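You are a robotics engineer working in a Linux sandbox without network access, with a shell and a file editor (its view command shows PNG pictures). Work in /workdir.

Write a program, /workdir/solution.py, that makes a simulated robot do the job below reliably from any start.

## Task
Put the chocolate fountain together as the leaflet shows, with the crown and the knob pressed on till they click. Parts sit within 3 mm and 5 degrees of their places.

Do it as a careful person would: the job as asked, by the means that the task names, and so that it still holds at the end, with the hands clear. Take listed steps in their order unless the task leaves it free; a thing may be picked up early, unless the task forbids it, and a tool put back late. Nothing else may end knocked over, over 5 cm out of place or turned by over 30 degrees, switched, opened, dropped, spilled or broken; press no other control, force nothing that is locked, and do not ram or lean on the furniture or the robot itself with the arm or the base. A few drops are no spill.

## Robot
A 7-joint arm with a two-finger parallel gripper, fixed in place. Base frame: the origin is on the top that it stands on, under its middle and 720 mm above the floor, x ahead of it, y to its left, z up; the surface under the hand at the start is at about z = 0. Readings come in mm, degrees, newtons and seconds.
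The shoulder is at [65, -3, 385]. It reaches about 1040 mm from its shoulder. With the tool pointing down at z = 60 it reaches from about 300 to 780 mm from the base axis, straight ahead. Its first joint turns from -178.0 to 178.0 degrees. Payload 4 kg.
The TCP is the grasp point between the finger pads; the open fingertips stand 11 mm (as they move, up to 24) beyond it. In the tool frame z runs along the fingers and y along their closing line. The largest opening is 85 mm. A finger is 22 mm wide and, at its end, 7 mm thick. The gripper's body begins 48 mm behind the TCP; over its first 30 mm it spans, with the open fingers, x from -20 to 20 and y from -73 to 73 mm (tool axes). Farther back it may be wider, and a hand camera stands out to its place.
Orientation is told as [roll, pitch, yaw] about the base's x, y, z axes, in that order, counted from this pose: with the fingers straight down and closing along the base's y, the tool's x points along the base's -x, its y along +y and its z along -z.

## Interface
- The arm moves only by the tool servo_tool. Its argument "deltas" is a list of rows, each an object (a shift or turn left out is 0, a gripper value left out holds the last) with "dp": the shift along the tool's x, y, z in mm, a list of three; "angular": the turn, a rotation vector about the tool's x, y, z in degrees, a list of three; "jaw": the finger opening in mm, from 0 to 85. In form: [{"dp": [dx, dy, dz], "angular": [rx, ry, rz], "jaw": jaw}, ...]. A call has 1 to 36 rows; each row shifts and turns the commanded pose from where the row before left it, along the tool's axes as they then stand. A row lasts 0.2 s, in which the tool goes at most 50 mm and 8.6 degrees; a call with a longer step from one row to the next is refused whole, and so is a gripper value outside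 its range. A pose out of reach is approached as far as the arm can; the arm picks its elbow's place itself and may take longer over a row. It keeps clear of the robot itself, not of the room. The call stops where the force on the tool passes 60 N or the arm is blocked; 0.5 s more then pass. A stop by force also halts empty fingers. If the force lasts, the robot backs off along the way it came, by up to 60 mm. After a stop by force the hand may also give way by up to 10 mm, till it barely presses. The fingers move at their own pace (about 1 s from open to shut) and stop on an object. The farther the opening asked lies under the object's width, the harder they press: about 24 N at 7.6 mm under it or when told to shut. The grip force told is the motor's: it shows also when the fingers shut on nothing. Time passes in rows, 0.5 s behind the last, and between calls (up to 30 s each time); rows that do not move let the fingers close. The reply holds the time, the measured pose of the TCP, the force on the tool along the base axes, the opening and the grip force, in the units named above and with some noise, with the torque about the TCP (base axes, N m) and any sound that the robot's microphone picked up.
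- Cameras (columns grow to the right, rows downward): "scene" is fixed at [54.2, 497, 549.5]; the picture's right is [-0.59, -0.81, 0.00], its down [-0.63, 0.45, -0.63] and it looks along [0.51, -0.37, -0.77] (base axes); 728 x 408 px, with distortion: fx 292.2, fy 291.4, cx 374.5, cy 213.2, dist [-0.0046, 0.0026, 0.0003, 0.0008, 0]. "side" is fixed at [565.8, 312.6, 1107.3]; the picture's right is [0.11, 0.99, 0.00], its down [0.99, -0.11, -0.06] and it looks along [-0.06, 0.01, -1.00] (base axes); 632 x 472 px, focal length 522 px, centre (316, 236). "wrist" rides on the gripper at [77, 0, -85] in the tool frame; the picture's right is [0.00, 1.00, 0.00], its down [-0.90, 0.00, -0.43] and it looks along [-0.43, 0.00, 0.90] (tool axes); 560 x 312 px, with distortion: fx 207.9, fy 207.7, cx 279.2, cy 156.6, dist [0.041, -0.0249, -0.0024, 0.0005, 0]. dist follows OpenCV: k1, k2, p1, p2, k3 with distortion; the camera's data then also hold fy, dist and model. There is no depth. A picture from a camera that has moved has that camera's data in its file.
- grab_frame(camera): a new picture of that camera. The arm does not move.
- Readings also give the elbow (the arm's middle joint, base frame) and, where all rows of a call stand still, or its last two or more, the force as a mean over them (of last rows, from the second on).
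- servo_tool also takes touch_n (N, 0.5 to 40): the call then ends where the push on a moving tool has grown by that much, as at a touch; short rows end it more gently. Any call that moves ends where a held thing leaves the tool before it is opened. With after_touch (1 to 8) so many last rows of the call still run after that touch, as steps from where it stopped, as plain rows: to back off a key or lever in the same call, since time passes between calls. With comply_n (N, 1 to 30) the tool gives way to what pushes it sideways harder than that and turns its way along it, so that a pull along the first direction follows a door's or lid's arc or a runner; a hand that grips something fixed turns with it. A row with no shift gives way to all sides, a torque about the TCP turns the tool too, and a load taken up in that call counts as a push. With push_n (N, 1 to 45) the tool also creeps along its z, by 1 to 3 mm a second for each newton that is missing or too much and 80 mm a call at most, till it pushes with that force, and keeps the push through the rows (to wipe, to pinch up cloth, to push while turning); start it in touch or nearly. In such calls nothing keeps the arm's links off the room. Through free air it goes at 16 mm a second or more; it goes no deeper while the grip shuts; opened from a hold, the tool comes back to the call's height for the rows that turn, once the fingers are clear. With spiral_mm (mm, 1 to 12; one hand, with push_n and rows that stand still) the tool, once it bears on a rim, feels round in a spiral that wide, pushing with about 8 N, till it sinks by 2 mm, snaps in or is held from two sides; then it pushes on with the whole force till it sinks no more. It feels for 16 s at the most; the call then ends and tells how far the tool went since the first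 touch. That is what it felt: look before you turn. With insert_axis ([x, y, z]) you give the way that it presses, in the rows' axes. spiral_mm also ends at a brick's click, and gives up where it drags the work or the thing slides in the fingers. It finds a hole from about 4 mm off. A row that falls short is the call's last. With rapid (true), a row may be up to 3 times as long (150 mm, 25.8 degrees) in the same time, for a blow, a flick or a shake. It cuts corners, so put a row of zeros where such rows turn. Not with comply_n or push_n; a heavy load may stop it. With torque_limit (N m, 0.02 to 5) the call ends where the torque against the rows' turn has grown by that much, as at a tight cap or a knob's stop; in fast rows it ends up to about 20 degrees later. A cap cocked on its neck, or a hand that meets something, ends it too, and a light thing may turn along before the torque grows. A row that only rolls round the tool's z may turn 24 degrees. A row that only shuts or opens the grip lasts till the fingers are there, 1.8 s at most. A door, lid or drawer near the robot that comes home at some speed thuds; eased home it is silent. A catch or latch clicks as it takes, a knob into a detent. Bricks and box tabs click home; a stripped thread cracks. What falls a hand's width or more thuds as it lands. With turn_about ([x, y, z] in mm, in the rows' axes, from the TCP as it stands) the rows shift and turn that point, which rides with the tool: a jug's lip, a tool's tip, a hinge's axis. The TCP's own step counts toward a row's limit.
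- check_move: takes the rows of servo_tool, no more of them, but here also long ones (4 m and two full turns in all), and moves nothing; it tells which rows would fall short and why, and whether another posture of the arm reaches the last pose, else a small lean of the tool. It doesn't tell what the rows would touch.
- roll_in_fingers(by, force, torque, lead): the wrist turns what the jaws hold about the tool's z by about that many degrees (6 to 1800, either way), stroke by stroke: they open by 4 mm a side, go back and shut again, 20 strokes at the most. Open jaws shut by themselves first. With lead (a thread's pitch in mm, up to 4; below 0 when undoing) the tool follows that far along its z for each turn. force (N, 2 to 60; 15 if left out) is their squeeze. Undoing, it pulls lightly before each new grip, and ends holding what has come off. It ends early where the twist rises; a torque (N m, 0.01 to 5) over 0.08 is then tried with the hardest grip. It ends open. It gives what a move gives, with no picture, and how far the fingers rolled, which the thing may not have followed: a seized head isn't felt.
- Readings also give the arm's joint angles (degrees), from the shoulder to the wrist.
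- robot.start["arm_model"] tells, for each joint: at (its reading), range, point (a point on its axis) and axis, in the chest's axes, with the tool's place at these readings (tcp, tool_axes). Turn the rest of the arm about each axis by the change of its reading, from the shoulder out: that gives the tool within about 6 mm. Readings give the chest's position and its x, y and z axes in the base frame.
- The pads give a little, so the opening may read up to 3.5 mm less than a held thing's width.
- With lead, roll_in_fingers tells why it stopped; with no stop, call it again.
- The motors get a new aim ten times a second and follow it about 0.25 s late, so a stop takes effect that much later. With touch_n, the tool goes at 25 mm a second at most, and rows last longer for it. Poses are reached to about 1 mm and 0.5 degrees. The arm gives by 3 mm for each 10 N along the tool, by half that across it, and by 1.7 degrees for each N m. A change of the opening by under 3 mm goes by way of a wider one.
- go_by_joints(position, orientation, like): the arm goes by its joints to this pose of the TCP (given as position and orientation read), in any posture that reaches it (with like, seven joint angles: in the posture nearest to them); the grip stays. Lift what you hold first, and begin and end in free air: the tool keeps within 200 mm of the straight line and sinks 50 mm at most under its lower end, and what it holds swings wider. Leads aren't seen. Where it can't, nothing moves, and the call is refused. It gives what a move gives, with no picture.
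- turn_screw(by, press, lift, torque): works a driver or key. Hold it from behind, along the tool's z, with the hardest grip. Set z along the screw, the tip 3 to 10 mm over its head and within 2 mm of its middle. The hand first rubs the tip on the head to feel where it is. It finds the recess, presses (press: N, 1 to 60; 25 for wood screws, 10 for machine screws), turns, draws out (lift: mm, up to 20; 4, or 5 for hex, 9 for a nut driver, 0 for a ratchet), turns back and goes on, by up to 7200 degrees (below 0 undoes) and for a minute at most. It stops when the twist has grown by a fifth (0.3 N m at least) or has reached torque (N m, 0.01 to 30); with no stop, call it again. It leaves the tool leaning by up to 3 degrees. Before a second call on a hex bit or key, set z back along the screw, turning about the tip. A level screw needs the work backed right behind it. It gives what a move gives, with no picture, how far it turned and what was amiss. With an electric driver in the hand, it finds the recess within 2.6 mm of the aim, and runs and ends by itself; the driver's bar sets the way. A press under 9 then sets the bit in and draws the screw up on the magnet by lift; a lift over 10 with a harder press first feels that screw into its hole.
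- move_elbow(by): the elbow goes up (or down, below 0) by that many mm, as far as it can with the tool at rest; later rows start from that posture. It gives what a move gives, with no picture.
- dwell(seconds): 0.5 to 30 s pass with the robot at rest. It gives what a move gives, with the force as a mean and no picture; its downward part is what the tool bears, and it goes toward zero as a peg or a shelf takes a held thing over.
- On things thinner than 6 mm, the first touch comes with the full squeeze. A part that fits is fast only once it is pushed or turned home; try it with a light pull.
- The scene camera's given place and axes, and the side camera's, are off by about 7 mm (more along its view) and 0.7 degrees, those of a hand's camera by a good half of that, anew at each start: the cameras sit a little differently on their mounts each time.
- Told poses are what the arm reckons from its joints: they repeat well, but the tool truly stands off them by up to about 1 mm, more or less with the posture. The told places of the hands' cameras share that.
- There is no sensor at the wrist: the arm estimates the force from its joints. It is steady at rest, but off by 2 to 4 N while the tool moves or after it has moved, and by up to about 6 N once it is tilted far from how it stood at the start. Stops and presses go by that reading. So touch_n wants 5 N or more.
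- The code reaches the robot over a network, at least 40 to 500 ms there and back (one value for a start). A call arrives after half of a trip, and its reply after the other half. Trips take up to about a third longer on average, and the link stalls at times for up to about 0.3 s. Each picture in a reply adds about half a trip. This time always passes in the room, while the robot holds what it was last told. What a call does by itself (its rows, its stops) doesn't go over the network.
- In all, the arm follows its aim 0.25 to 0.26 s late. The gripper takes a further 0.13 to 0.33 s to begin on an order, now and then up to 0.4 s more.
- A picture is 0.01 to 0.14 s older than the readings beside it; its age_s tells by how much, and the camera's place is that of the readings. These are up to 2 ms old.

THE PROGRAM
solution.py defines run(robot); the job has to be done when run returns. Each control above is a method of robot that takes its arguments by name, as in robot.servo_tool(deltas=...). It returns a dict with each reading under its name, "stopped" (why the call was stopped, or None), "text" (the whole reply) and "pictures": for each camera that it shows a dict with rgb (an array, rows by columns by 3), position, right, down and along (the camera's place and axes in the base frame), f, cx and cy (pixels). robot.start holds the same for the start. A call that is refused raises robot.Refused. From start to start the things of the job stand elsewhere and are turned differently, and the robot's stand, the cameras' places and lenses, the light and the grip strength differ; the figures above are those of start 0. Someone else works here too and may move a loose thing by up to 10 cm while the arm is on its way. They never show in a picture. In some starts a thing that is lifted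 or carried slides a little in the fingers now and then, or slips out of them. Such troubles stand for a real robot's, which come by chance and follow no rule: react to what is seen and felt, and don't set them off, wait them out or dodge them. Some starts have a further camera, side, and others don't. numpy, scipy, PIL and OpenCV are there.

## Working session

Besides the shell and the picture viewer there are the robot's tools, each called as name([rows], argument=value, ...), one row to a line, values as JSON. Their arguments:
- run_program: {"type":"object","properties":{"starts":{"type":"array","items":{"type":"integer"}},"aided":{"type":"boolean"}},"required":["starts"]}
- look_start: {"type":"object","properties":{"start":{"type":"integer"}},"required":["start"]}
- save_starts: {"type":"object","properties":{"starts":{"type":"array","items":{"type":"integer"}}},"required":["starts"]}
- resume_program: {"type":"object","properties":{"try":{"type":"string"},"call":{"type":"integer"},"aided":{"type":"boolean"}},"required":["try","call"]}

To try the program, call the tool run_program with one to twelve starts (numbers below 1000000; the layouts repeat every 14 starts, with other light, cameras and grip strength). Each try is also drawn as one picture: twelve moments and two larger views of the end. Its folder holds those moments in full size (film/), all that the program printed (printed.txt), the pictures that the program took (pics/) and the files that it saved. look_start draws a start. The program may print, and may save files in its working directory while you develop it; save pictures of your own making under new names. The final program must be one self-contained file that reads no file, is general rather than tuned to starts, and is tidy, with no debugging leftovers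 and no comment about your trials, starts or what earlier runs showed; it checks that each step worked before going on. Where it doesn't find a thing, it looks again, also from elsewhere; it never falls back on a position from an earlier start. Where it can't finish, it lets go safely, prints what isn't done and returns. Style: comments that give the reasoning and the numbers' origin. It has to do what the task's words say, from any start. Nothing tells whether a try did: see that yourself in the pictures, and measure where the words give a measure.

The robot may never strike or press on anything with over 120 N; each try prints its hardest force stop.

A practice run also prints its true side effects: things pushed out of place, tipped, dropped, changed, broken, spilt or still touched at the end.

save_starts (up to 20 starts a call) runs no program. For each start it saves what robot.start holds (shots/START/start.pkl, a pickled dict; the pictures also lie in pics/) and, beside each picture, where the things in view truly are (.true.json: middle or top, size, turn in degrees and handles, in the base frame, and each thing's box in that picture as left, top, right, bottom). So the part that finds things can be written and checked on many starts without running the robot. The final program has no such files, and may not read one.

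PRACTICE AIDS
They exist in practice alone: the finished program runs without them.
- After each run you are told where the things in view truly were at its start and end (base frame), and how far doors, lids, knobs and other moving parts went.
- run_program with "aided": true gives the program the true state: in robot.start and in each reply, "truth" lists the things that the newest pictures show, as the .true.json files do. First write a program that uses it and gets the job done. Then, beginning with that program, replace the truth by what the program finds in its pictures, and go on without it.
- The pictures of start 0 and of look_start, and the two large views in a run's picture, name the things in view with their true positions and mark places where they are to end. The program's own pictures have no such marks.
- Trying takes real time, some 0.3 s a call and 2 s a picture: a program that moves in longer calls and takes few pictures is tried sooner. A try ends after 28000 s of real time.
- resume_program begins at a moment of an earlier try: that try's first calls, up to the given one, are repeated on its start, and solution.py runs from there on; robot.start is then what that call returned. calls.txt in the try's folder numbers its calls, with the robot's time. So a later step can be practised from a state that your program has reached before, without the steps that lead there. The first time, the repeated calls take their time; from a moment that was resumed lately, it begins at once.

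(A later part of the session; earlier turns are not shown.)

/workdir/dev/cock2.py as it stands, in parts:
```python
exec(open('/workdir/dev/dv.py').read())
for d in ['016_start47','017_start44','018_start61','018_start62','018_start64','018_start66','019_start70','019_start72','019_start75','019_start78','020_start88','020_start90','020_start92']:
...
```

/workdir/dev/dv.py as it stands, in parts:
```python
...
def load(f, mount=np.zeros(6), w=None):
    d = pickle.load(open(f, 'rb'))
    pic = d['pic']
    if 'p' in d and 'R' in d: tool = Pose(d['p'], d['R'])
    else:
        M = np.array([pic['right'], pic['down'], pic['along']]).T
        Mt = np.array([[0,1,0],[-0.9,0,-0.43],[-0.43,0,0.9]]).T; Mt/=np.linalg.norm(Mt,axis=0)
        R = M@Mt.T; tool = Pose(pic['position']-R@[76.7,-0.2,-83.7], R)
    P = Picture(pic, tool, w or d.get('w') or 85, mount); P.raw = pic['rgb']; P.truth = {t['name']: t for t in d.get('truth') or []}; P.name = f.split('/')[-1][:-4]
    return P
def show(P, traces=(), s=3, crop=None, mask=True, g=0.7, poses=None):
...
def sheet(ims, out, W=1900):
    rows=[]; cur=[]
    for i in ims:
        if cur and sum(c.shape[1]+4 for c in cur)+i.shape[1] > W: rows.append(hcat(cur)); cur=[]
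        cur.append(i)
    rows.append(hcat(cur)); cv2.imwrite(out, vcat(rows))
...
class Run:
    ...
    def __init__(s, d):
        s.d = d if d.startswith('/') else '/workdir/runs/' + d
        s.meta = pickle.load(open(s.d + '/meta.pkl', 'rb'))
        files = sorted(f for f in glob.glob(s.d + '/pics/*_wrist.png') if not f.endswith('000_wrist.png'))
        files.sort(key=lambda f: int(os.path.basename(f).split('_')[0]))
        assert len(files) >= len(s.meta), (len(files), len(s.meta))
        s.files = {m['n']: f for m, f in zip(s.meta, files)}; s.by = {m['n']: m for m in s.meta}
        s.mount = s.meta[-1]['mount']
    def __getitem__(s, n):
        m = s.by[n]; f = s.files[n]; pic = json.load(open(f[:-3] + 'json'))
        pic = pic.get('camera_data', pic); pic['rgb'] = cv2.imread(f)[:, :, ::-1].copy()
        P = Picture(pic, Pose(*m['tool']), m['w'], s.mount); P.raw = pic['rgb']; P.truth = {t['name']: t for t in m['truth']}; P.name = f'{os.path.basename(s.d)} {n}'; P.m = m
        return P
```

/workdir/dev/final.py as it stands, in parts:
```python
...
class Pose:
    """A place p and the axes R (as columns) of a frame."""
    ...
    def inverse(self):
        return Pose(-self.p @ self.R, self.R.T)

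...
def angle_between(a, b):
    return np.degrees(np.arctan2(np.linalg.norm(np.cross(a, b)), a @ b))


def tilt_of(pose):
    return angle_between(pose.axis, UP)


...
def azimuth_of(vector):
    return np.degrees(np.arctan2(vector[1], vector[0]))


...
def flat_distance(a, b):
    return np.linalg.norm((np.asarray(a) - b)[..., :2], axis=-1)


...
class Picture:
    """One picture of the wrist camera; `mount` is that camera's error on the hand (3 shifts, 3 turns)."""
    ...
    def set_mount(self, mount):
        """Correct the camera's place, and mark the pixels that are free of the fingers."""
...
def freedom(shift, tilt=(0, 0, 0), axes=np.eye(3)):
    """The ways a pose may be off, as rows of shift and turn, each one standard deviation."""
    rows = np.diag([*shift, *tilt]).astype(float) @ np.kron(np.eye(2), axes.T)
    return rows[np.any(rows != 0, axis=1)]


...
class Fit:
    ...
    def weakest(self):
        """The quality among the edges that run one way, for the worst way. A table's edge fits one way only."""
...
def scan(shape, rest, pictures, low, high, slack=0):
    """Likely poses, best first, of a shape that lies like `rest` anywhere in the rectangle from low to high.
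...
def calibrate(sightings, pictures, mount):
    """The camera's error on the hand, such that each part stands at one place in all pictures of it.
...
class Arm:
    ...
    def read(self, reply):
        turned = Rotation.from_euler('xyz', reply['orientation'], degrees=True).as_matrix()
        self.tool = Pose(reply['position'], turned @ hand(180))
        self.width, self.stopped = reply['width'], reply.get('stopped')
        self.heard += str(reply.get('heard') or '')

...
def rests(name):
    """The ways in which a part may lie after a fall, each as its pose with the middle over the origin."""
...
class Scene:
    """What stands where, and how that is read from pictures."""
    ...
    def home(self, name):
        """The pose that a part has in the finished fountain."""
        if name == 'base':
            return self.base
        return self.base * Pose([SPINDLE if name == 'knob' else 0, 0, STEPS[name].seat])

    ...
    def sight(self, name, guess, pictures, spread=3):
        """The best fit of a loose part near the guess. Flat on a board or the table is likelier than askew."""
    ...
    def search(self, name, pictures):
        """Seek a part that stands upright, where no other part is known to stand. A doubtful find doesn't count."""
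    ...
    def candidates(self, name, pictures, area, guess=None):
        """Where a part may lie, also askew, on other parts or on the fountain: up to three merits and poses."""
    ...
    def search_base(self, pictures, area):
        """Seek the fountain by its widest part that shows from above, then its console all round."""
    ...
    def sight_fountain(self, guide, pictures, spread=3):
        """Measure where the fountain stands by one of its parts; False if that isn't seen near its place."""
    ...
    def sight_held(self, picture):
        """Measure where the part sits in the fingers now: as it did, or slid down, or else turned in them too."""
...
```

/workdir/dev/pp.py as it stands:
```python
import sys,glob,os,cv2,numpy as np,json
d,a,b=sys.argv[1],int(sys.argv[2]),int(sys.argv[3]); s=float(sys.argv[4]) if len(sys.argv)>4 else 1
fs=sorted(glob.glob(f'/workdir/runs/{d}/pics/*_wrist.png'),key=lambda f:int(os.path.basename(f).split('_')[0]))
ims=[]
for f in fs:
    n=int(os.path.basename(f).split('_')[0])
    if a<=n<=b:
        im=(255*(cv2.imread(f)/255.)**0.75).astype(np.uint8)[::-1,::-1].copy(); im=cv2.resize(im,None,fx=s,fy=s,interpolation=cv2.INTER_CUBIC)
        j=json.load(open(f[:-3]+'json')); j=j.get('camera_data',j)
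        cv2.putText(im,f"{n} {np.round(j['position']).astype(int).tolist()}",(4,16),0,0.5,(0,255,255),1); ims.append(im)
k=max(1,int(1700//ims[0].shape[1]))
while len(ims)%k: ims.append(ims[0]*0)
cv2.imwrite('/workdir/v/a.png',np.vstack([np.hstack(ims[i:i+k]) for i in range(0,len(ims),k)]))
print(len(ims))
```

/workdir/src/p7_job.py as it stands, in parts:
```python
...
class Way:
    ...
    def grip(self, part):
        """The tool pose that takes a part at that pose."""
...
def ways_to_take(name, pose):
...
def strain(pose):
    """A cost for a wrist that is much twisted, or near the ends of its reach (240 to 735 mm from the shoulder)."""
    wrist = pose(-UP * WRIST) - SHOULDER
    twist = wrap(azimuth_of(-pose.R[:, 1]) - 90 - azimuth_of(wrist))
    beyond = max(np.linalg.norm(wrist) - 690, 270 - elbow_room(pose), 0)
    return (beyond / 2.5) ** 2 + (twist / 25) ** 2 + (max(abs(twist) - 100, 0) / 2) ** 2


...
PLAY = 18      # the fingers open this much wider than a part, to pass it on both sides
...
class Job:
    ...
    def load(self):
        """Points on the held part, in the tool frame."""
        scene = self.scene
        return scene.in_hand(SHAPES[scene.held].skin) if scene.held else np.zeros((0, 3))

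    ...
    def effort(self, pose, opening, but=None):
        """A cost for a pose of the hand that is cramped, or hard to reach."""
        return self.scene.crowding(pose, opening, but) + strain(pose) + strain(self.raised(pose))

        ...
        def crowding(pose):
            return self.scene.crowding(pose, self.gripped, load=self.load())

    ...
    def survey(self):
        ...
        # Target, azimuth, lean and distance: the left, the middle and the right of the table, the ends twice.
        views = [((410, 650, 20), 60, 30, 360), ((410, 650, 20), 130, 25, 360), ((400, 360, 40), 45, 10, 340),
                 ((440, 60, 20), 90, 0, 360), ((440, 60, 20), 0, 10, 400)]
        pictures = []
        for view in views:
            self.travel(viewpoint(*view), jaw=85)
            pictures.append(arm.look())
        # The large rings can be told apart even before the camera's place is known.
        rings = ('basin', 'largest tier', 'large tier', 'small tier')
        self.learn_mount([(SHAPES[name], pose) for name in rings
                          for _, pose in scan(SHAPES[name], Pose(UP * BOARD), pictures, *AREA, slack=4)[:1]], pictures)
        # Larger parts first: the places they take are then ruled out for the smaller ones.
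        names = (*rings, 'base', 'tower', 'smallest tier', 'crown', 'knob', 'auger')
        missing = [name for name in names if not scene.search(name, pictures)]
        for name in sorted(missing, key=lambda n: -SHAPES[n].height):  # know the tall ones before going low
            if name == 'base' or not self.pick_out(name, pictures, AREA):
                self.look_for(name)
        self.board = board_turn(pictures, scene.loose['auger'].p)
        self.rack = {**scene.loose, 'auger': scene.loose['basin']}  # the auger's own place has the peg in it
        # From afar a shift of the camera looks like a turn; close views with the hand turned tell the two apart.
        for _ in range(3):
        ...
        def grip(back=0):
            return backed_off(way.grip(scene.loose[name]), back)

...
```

View /workdir/v/a.png

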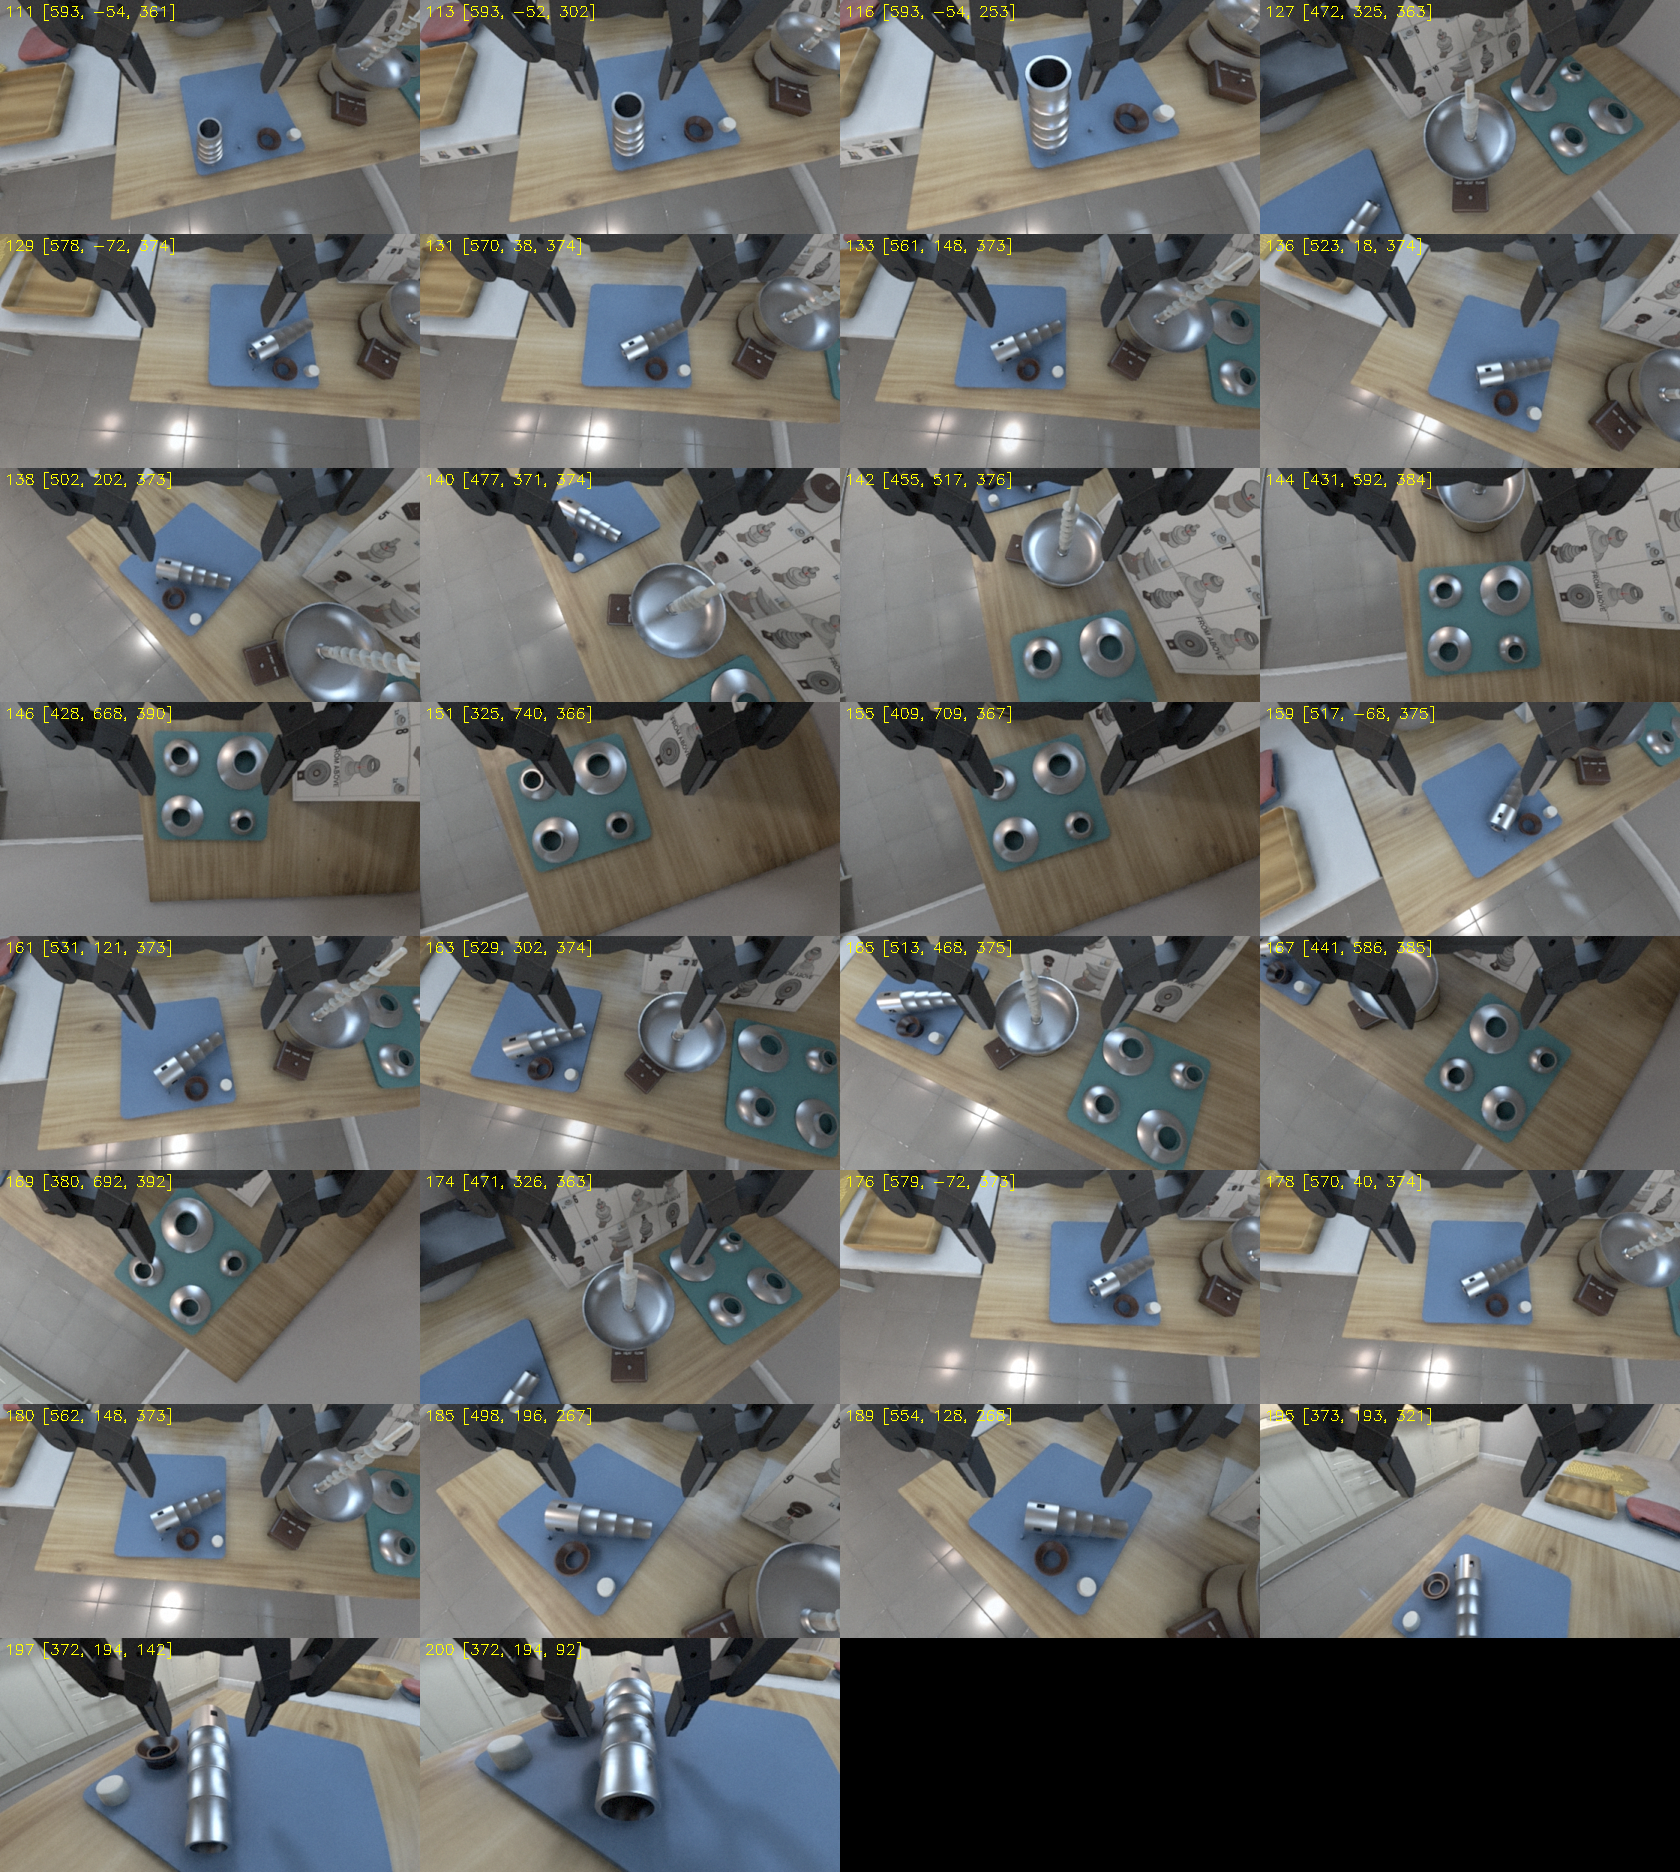

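```bash
cd /workdir && cat > dev/fv.py <<'E'
exec(open('/workdir/dev/dv.py').read())
exec(compile(open('/workdir/src/p7_job.py').read(),'p7','exec'))
import time
class Fin:
    """Pictures of an unlogged run, by picture number."""
    def __init__(s, d):
        s.d = '/workdir/runs/' + d; s.mount = np.zeros(6)
        s.ns = sorted(int(os.path.basename(f).split('_')[0]) for f in glob.glob(s.d + '/pics/*_wrist.png'))
        f = s.d + '/mount.pkl'
        if not os.path.exists(f):
            far = [s(n) for n in s.ns[1:6]]; sc = Scene(); rings = ('basin', 'largest tier', 'large tier', 'small tier')
            def learn(si, pics):
                for _ in range(2):
                    s.mount, si = calibrate(si, pics, s.mount)
                    for p in pics: p.set_mount(s.mount)
            learn([(SHAPES[n], p) for n in rings for _, p in scan(SHAPES[n], Pose(UP * BOARD), far, *AREA, slack=4)[:1]], far)
            for n in (*rings, 'base', 'tower', 'smallest tier', 'crown', 'knob', 'auger'): sc.search(n, far)
            learn([(SHAPES[n], p) for n, p in sc.loose.items() if n not in WHITE], far + [s(n) for n in s.ns[6:9]])
            pickle.dump((s.mount, (sc.base.p, sc.base.R), {n: (p.p, p.R) for n, p in sc.loose.items()}), open(f, 'wb'))
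        s.mount, s.base, s.loose = pickle.load(open(f, 'rb'))
    def scene(s, upto):
        sc = Scene(); sc.base = Pose(*s.base); sc.built = list(STEPS)[:list(STEPS).index(upto)]
        sc.loose = {n: Pose(*p) for n, p in s.loose.items() if n not in sc.built}
        return sc
    def __call__(s, n, w=85):
        f = f'{s.d}/pics/{n:03d}_wrist.png'; pic = json.load(open(f[:-3] + 'json')); pic = pic.get('camera_data', pic)
        pic['rgb'] = cv2.imread(f)[:, :, ::-1].copy()
        u, _, vt = np.linalg.svd(np.array([pic['right'], pic['down'], pic['along']], float).T)
        u2, _, vt2 = np.linalg.svd(CAMERA.R); R = u @ vt @ (u2 @ vt2).T
        P = Picture(pic, Pose(pic['position'] - R @ [76.7, -0.2, -83.7], R), w, s.mount); P.raw = pic['rgb']; P.name = f'{s.d[-3:]} {n}'
        return P
def ps(p): return f"{np.round(p.p,1)} tilt {tilt_of(p):.0f} az {azimuth_of(p.axis):.0f}"
class RB:
    start={'position':[400,300,420],'orientation':[0,10,-140],'width':85}; Refused=KeyError
    def check_move(s,deltas): return {}
E
cat > dev/t20.py <<'E'
exec(open('/workdir/dev/fv.py').read())
F=Fin('023_start208'); sc=F.scene('crown'); print(F.mount, sc.base.p)
sc.loose['crown']=Pose([250,250,8])
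pics=[F(n) for n in (378,380,382)]
t=time.time(); c=sc.candidates('crown',pics,np.clip([np.array([110,110]),np.array([390,390])],*AREA),sc.loose['crown']); print([(round(m,2),ps(p)) for m,p in c],time.time()-t)
for (a,b),(m,g) in zip(((386,390),(396,400),(405,410)),c):
    mid=g(SHAPES['crown'].middle)[:2]
    cc=sc.candidates('crown',[F(a),F(b)],(mid-20,mid+20),g); print([(round(m,2),ps(p)) for m,p in cc])
    if cc:
        j=Job(RB()); j.scene=sc; sc.loose['crown']=p=cc[0][1]
        for w in sorted(ways_to_take('crown',p),key=lambda w:w.cost+j.effort(w.grip(p),w.width+PLAY,'crown'))[:4]:
            g=w.grip(p); print('   ',w,round(sc.crowding(g,w.width+PLAY,'crown')),round(strain(g)),np.round(g.p))
E
python3 dev/t20.py; python3 - <<'E'
import json,glob
for s in range(14):
    for f in sorted(glob.glob(f'/workdir/shots/{s}/pics/*.true.json')):
        t=[t for t in json.load(open(f))['things'] if t['name']=='leaflet']
        if t: print(s,{k:t[0][k] for k in ('centre','size','yaw')}); break
E
```

```text
[ 1.0135642   4.23551488 -2.01975045 -0.05167477  0.09896774 -0.01887078] [408.90002903 396.1028163   -0.7       ]
[(np.float64(0.44), '[227.2 268.6  14.4] tilt 40 az 5'), (np.float64(0.29), '[351.1 321.5  21.8] tilt 69 az 46'), (np.float64(0.24), '[250.7 285.   19. ] tilt 37 az -100')] 6.682824373245239
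[(np.float64(0.49), '[226.5 265.8  13.4] tilt 46 az 19'), (np.float64(0.28), '[240.  270.5   7.8] tilt 0 az 0'), (np.float64(0.26), '[246.6 276.2  18.9] tilt 15 az -74')]
    Way(azimuth=170, lean=0, hold=5, width=53.2, cost=0) 2972 364 [243. 271.  31.]
    Way(azimuth=-70, lean=0, hold=5, width=53.2, cost=0) 3613 47 [243. 271.  31.]
    Way(azimuth=-10, lean=0, hold=5, width=53.2, cost=0) 3875 3 [243. 271.  31.]
    Way(azimuth=150, lean=0, hold=5, width=53.2, cost=0) 3683 113 [243. 271.  31.]
[]
[(np.float64(0.49), '[226.3 265.6  13.8] tilt 46 az 19'), (np.float64(0.28), '[240.  270.4   7.9] tilt 0 az 0'), (np.float64(0.27), '[250.4 278.2   9.6] tilt 22 az -134')]
    Way(azimuth=-70, lean=0, hold=5, width=53.2, cost=0) 3753 49 [243. 271.  31.]
    Way(azimuth=170, lean=0, hold=5, width=53.2, cost=0) 3146 364 [243. 271.  31.]
    Way(azimuth=150, lean=0, hold=5, width=53.2, cost=0) 3826 112 [243. 271.  31.]
    Way(azimuth=-10, lean=0, hold=5, width=53.2, cost=0) 4054 3 [243. 271.  31.]
0 {'centre': [106.0, 423.0, 133.0], 'size': [420.0, 193.0, 265.0], 'yaw': 88.0}
2 {'centre': [108.0, 450.0, 133.0], 'size': [420.0, 193.0, 265.0], 'yaw': 88.0}
3 {'centre': [99.0, 402.0, 133.0], 'size': [420.0, 193.0, 265.0], 'yaw': 99.0}
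4 {'centre': [107.0, 408.0, 133.0], 'size': [420.0, 193.0, 265.0], 'yaw': 88.0}
7 {'centre': [135.0, 481.0, 133.0], 'size': [420.0, 193.0, 265.0], 'yaw': 87.0}
```

```bash
cd /workdir && cat > dev/t21.py <<'E'
exec(open('/workdir/dev/fv.py').read())
F=Fin('023_start211'); sc=F.scene('tower'); sh=SHAPES['tower']
near=np.array([470,50.,8]); sc.loose['tower']=Pose(near)
c=sc.candidates('tower',[F(185),F(189)],(np.array([420,90.]),np.array([470,140.]))); print([(round(m,2),ps(p),np.round(p(sh.middle))) for m,p in c]); T=c[0][1]
for ns in ((129,131,133),(176,178,180),(136,138,140),(159,161,163)):
    pics=[F(n) for n in ns]
    t=time.time(); c=sc.candidates('tower',pics,np.clip([near[:2]-140,near[:2]+140],*AREA),sc.loose['tower']); print(ns,[(round(m,2),ps(p)) for m,p in c],round(time.time()-t))
    f=sc.sight('tower',T,pics); print('   true',round(f.quality,2),round(f.weakest(),2),round(f.share,2),ps(f.pose))
    leads = sorted([(score, pose, picture) for picture in pics for rest in rests('tower') for score, pose in scan(sh, rest, [picture], *np.clip([near[:2]-140,near[:2]+140],*AREA), slack=1)[:3]],key=lambda l:-l[0])
    for s_,p,pic in leads[:10]: print('      ',round(s_,2),pic.name,ps(p))
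    print('      first right',[(k,round(s_,2)) for k,(s_,p,_) in enumerate(leads) if flat_distance(p.p,T.p)<15 and angle_between(p.axis,T.axis)<10][:4])
E
python3 dev/t21.py
```

```text
[(np.float64(0.5), '[483.9  20.5  39.6] tilt 95 az 123', array([439.,  90.,  32.])), (np.float64(0.32), '[494.9  27.8  34.2] tilt 93 az 128', array([444.,  93.,  29.]))]
(129, 131, 133) [(np.float64(0.41), '[482.8  20.2  38.6] tilt 95 az 122')] 43
   true 0.41 0.31 1.0 [483.   20.2  39.2] tilt 95 az 122
       0.45 211 131 [506.  102.   17.6] tilt 17 az -45
       0.42 211 133 [519.  105.  167.8] tilt 180 az -90
       0.37 211 133 [500.   86.   17.6] tilt 17 az 45
       0.36 211 131 [464.9  39.   17.9] tilt 17 az -0
       0.35 211 133 [529. 115.   3.] tilt 0 az 0
       0.33 211 133 [535. 149.  30.] tilt 0 az 0
       0.33 211 131 [488.9  75.   17.9] tilt 17 az -0
       0.33 211 131 [521.   91.  167.8] tilt 180 az -90
       0.32 211 131 [502.   42.   17.6] tilt 17 az 45
       0.31 211 131 [531.  117.1  17.9] tilt 17 az -90
      first right [(11, np.float64(0.31)), (44, np.float64(0.27)), (49, np.float64(0.27)), (79, np.float64(0.25))]
(176, 178, 180) [(np.float64(0.41), '[483.   20.2  38.7] tilt 95 az 122')] 43
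   true 0.42 0.31 1.0 [483.2  20.2  39.2] tilt 95 az 122
       0.47 211 178 [504.  102.   17.6] tilt 17 az -45
       0.4 211 180 [519.  103.  167.8] tilt 180 az -90
       0.38 211 180 [500.   86.   17.6] tilt 17 az 45
       0.35 211 180 [529. 115.   3.] tilt 0 az 0
       0.34 211 178 [464.9  39.   17.9] tilt 17 az -0
       0.33 211 178 [521.   91.  167.8] tilt 180 az -90
       0.33 211 180 [533. 149.  30.] tilt 0 az 0
       0.33 211 176 [482.6  23.3  33.3] tilt 94 az 122
       0.32 211 178 [488.9  75.   17.9] tilt 17 az -0
       0.32 211 176 [490.9  27.   17.9] tilt 17 az -0
      first right [(7, np.float64(0.33)), (42, np.float64(0.28)), (68, np.float64(0.26)), (89, np.float64(0.25))]
(136, 138, 140) [] 41
   true 0.37 0.32 1.0 [483.4  20.5  39.8] tilt 95 az 123
       0.51 211 138 [511.   94.9  17.9] tilt 17 az 90
       0.42 211 136 [513.  105.1  17.9] tilt 17 az -90
       0.37 211 136 [515.   87.  167.8] tilt 180 az -90
       0.34 211 136 [490.  100.   17.6] tilt 17 az -45
       0.32 211 136 [484.   32.   17.6] tilt 17 az 45
       0.3 211 138 [532.  104.   17.6] tilt 17 az 135
       0.3 211 138 [480.  106.   17.6] tilt 17 az 45
       0.29 211 136 [515.  69.   3.] tilt 0 az 0
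       0.29 211 138 [505.   18.8  33.4] tilt 94 az 90
       0.29 211 138 [497.3  21.   33.3] tilt 94 az 86
      first right [(37, np.float64(0.26)), (117, np.float64(0.22)), (162, np.float64(0.21)), (164, np.float64(0.21))]
(159, 161, 163) [] 43
   true 0.38 0.31 1.0 [484.1  19.9  40. ] tilt 95 az 123
       0.42 211 161 [515.  99.   3.] tilt 0 az 0
       0.37 211 161 [515.   95.  167.8] tilt 180 az -90
       0.36 211 159 [513.   79.1  17.9] tilt 17 az -90
       0.35 211 163 [525.  164.9  17.9] tilt 17 az 90
       0.35 211 161 [519. 113.  65.] tilt 0 az 0
       0.34 211 163 [513.   84.9  25.1] tilt 34 az 90
       0.34 211 159 [480.   64.   17.6] tilt 17 az -45
       0.34 211 161 [517. 101.  30.] tilt 0 az 0
       0.32 211 163 [552.7  87.6  33.2] tilt 94 az -174
       0.32 211 163 [551.1  95.9  33.3] tilt 94 az -178
      first right [(39, np.float64(0.25)), (51, np.float64(0.25)), (81, np.float64(0.23)), (107, np.float64(0.22))]
```

```bash
cd /workdir && python3 dev/pp.py 023_start209 213 270 0.75; cp v/a.png v/b.png; python3 dev/pp.py 023_start203 214 340 0.75
```

```text
16
24
```

View /workdir/v/b.png

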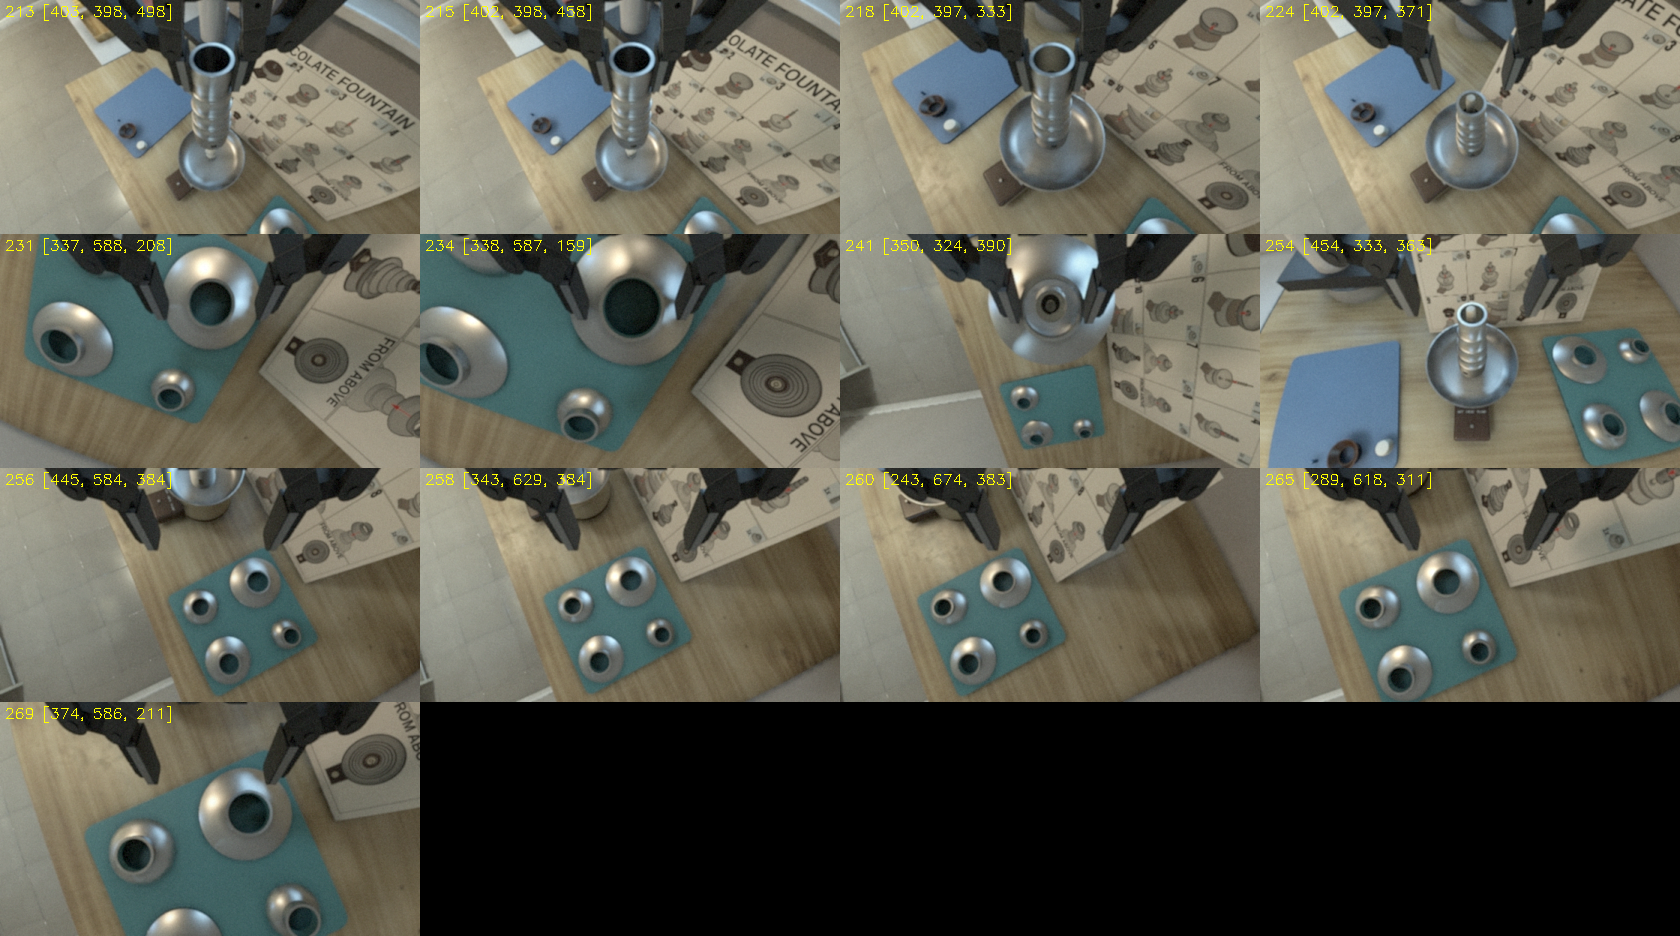

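View /workdir/v/a.png

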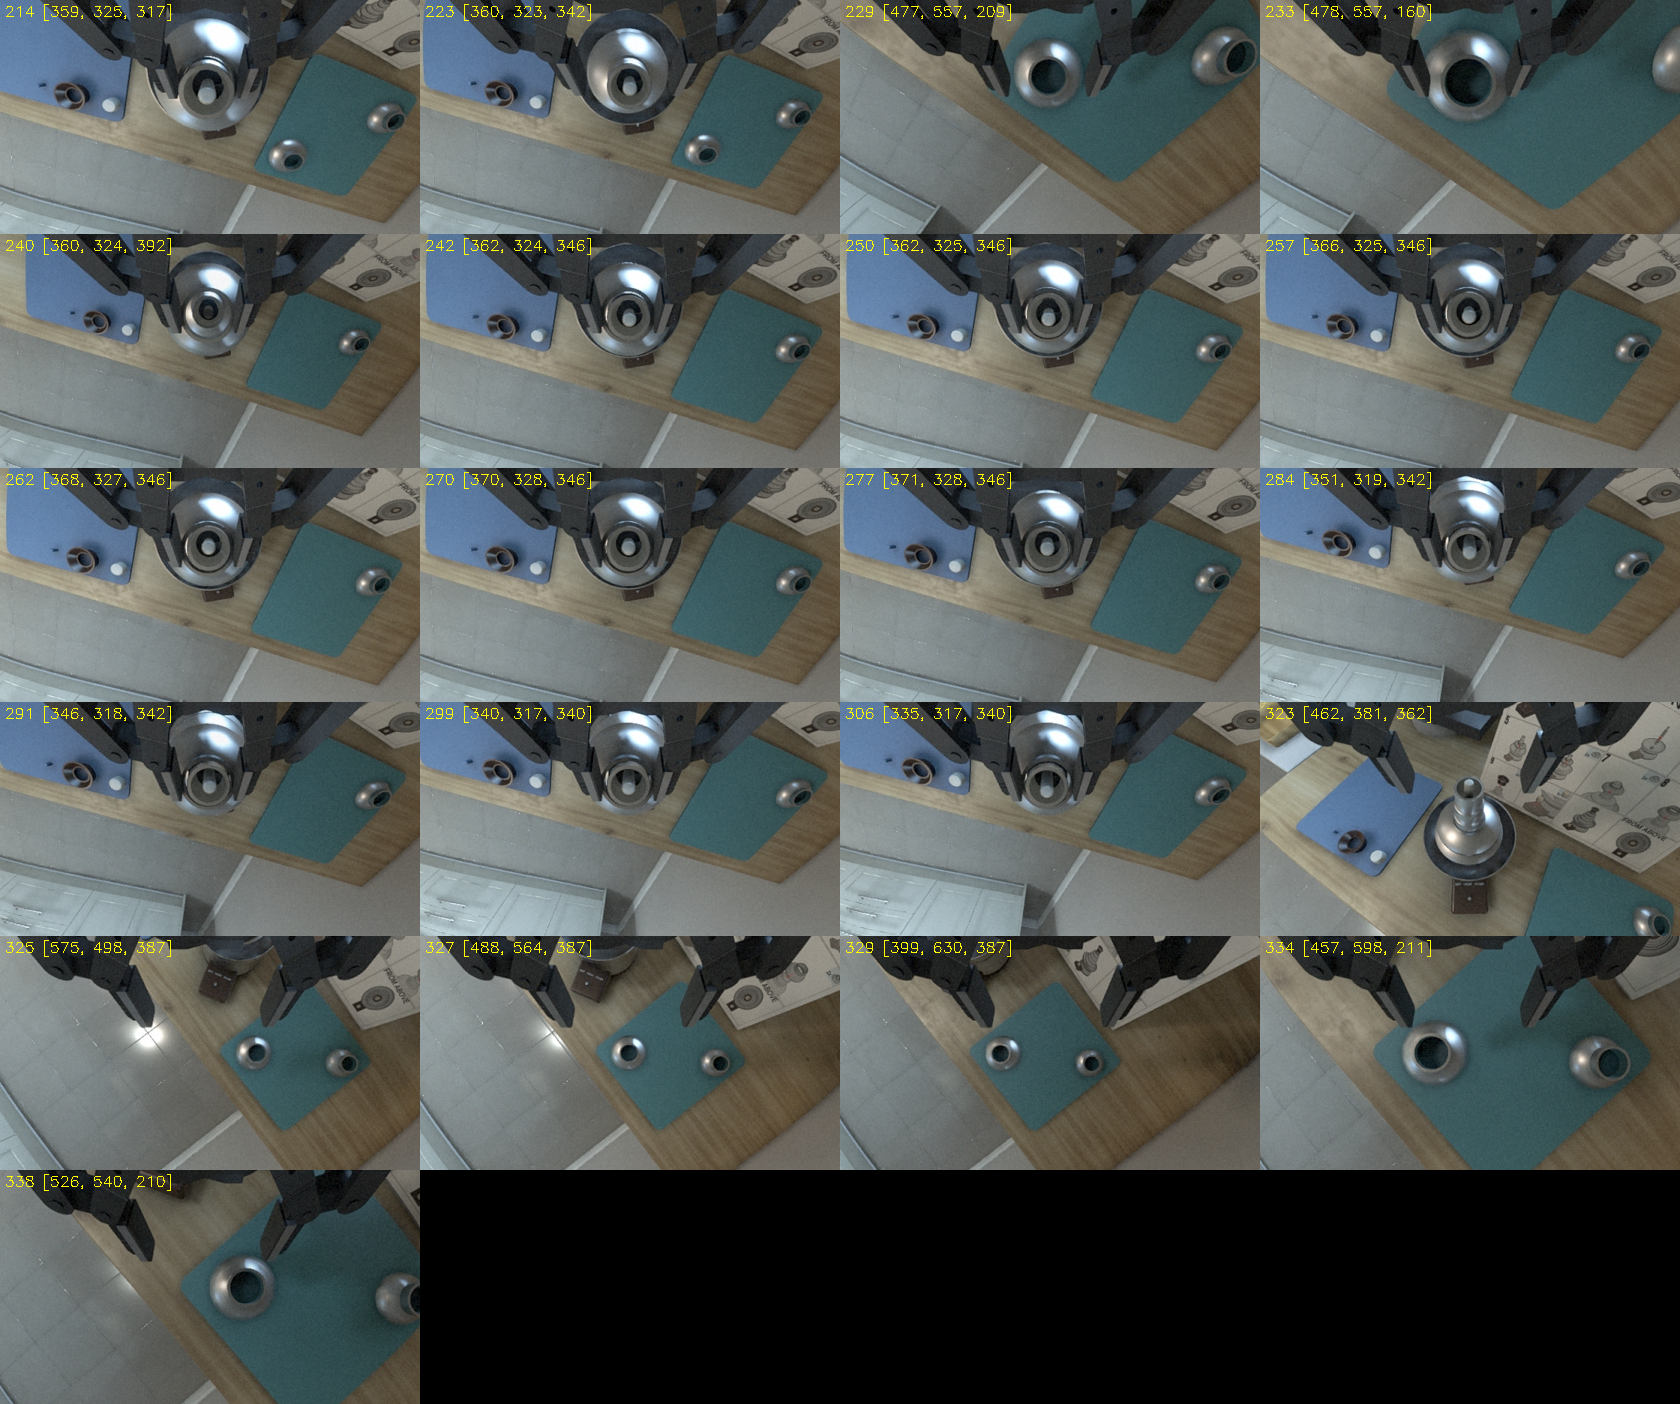

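```bash
cd /workdir && cat > dev/t22.py <<'E'
exec(open('/workdir/dev/fv.py').read())
F=Fin('023_start203'); name='small tier'; sc=F.scene(name)
P=F(223,50.4+18); sc.sight_fountain('basin',[P]); print('base',sc.base.p); sc.sight_fountain('tower',[P]); print('base',sc.base.p)
P=F(233,63); p=sc.sight(name,sc.loose[name],[F(229,63),P]).pose; sc.loose.pop(name); sc.held=name; sc.in_hand=P.tool.inverse()*p; sc.in_hand.p[1]=0; print(sc.in_hand.p)
ims=[]
for n in (240,242,250,257,262,270,277,284,291,299,306):
    P=F(n,45.2); b=sc.in_hand; sc.sight_held(P); part=P.tool*sc.in_hand
    fh=sc.fit(name,part,[P],freedom((.1,.1,.1)))
    f=sc.fit('tower',sc.home('tower'),[P],freedom((2,2,.4))); fb=sc.fit('basin',sc.home('basin'),[P],freedom((2,2,.4))); fc=sc.fit('base',sc.base,[P],freedom((2,2,.4)))
    print(n,'held',ps(part),f'q{fh.quality:.2f}','chg',np.round(sc.in_hand.p-b.p,1),'| tower',np.round(f.pose.p[:2],1),f'q{f.quality:.2f} n{f.count}','basin',np.round(fb.pose.p[:2],1),f'q{fb.quality:.2f} n{fb.count}')
    any(sc.sight_fountain(g,[P],2) for g in ('tower','basin'))
    if n in (240,242,250,270,277,284): ims.append(show(P,fh.traces+f.traces+fb.traces,s=3)[60:640,560:1130])
sheet(ims,'v/a.png')
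P=F(323); print(sc.search_base([P],(np.array([300,300.]),np.array([450,450.]))),sc.base.p)
E
python3 dev/t22.py
```

```text
base [374.4541801 329.6529173  -0.7      ]
base [374.80090197 329.7389241   -0.7       ]
[-19.35685791   0.          34.37371237]
240 held [374.3 329.5 239.5] tilt 1 az -144 q0.66 chg [-1.  0. -0.] | tower [374.5 329.5] q0.44 n79 basin [373.5 329.2] q0.56 n44
242 held [374.7 328.8 193.2] tilt 0 az -165 q0.65 chg [-0.2 -0.   0.1] | tower [374.9 329.3] q0.65 n81 basin [374.4 329.6] q0.57 n113
250 held [373.1 329.  193. ] tilt 4 az 23 q0.61 chg [-1.5 -0.1 -1.2] | tower [373.6 329.5] q0.61 n75 basin [374.4 329.8] q0.60 n111
257 held [374.4 329.  193.6] tilt 6 az 19 q0.67 chg [-0.1  0.1 -0.5] | tower [374.9 329.5] q0.63 n69 basin [374.7 329.7] q0.61 n112
262 held [376.2 329.7 194.1] tilt 7 az 20 q0.66 chg [-0.1  0.  -0.4] | tower [377.2 330.4] q0.65 n70 basin [374.5 329.7] q0.59 n109
270 held [377.9 330.9 193.4] tilt 8 az 20 q0.65 chg [-0.1  0.   0.1] | tower [379.1 331.6] q0.62 n71 basin [374.4 329.8] q0.55 n107
277 held [379.9 332.4 193.6] tilt 8 az 19 q0.63 chg [-0.2  0.  -0. ] | tower [381.7 331.7] q0.64 n69 basin [375.9 332.7] q0.34 n96
284 held [380.  330.3 192.7] tilt 2 az 14 q0.49 chg [-1.4  0.  -1.2] | tower [379.5 330.4] q0.69 n74 basin [381.7 331.7] q0.00 n0
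291 held [379.8 330.6 193.6] tilt 2 az 15 q0.52 chg [-0.1  0.1  0. ] | tower [378.5 330.6] q0.71 n75 basin [379.5 330.4] q0.00 n0
299 held [377.7 330.3 192.8] tilt 2 az 28 q0.53 chg [-0.5 -0.  -0.2] | tower [375.9 330.3] q0.70 n73 basin [378.5 330.6] q0.00 n0
306 held [375.6 331.1 193.5] tilt 1 az 39 q0.55 chg [-0. -0. -0.] | tower [374.7 329.9] q0.64 n74 basin [375.9 330.3] q0.00 n0
True [375.17616608 329.47800465  -0.7       ]
```

View /workdir/v/a.png

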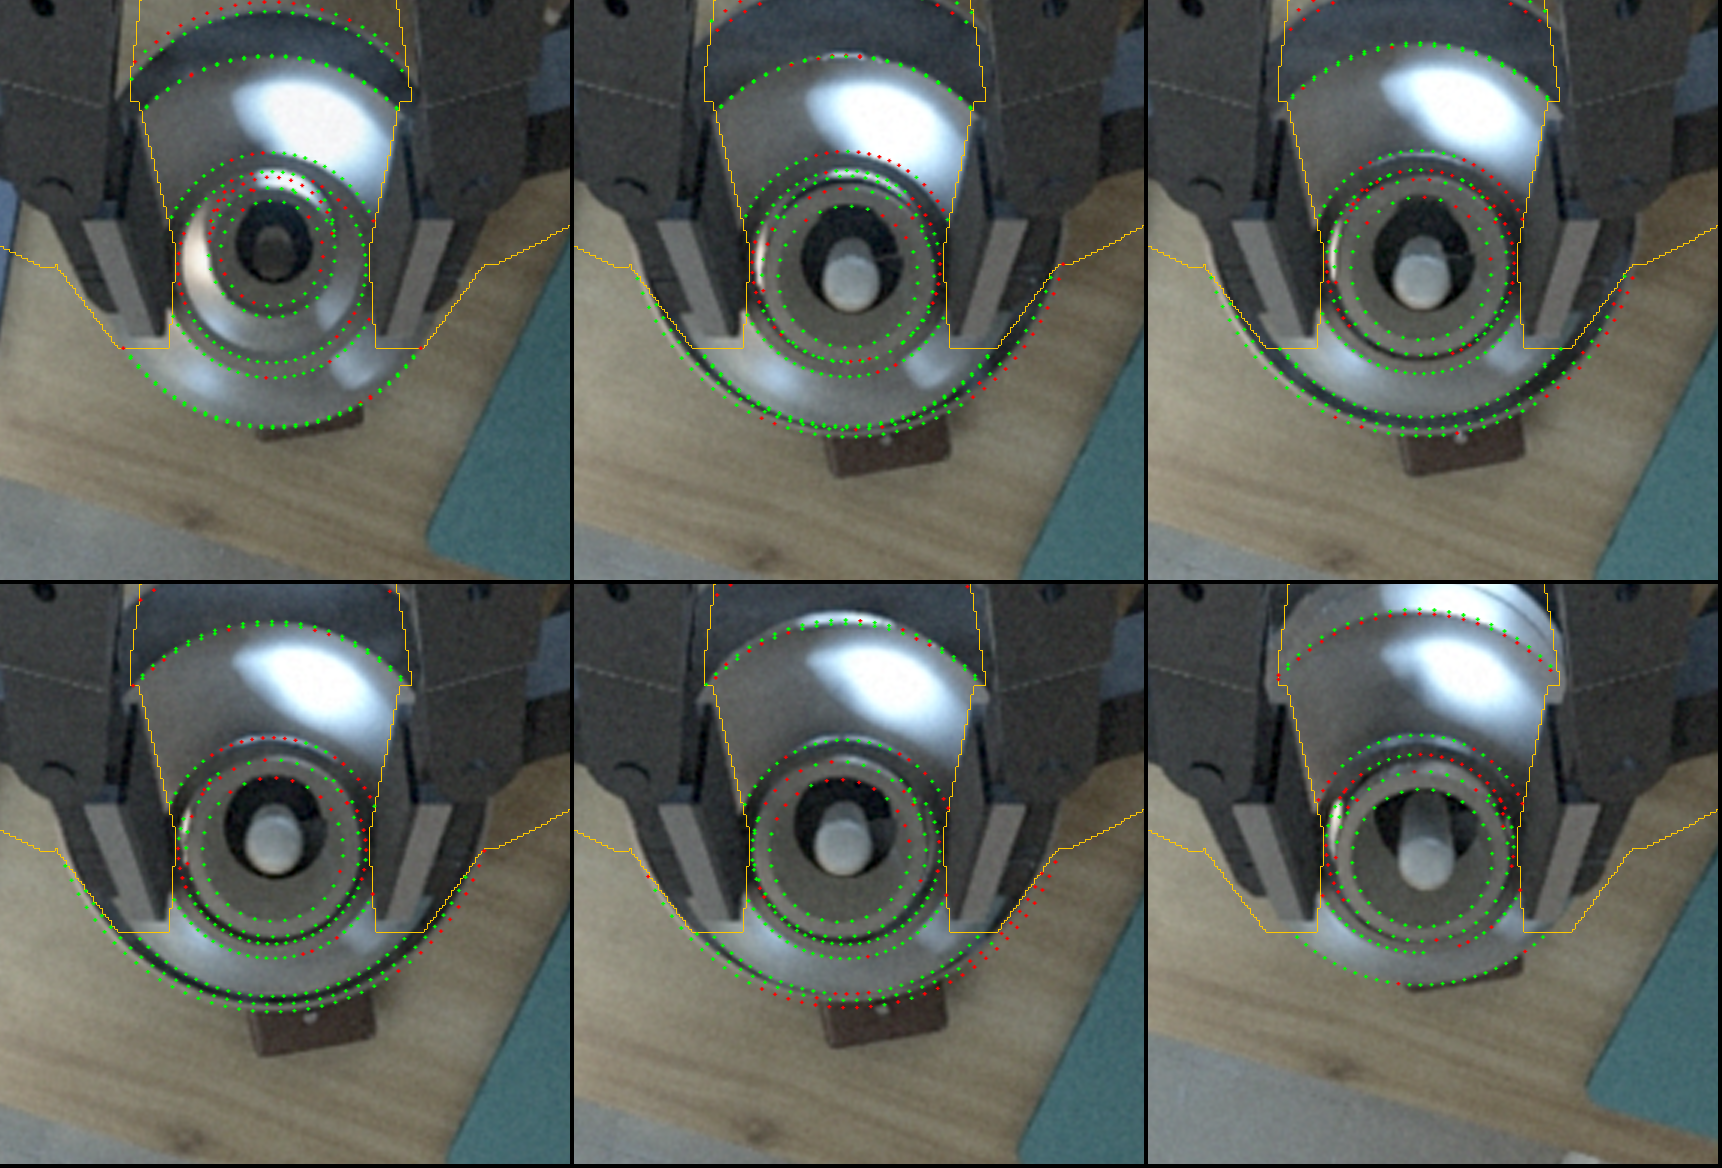

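```bash
cd /workdir && python3 dev/pp.py 023_start204 262 300 0.75; cp v/a.png v/b.png; python3 dev/pp.py 023_start201 359 411 0.75; python3 - <<'E'
import cv2,numpy as np
cv2.imwrite('/workdir/v/a.png',np.vstack([cv2.imread('/workdir/v/b.png'),cv2.imread('/workdir/v/a.png')]))
E
```

```text
12
12
```

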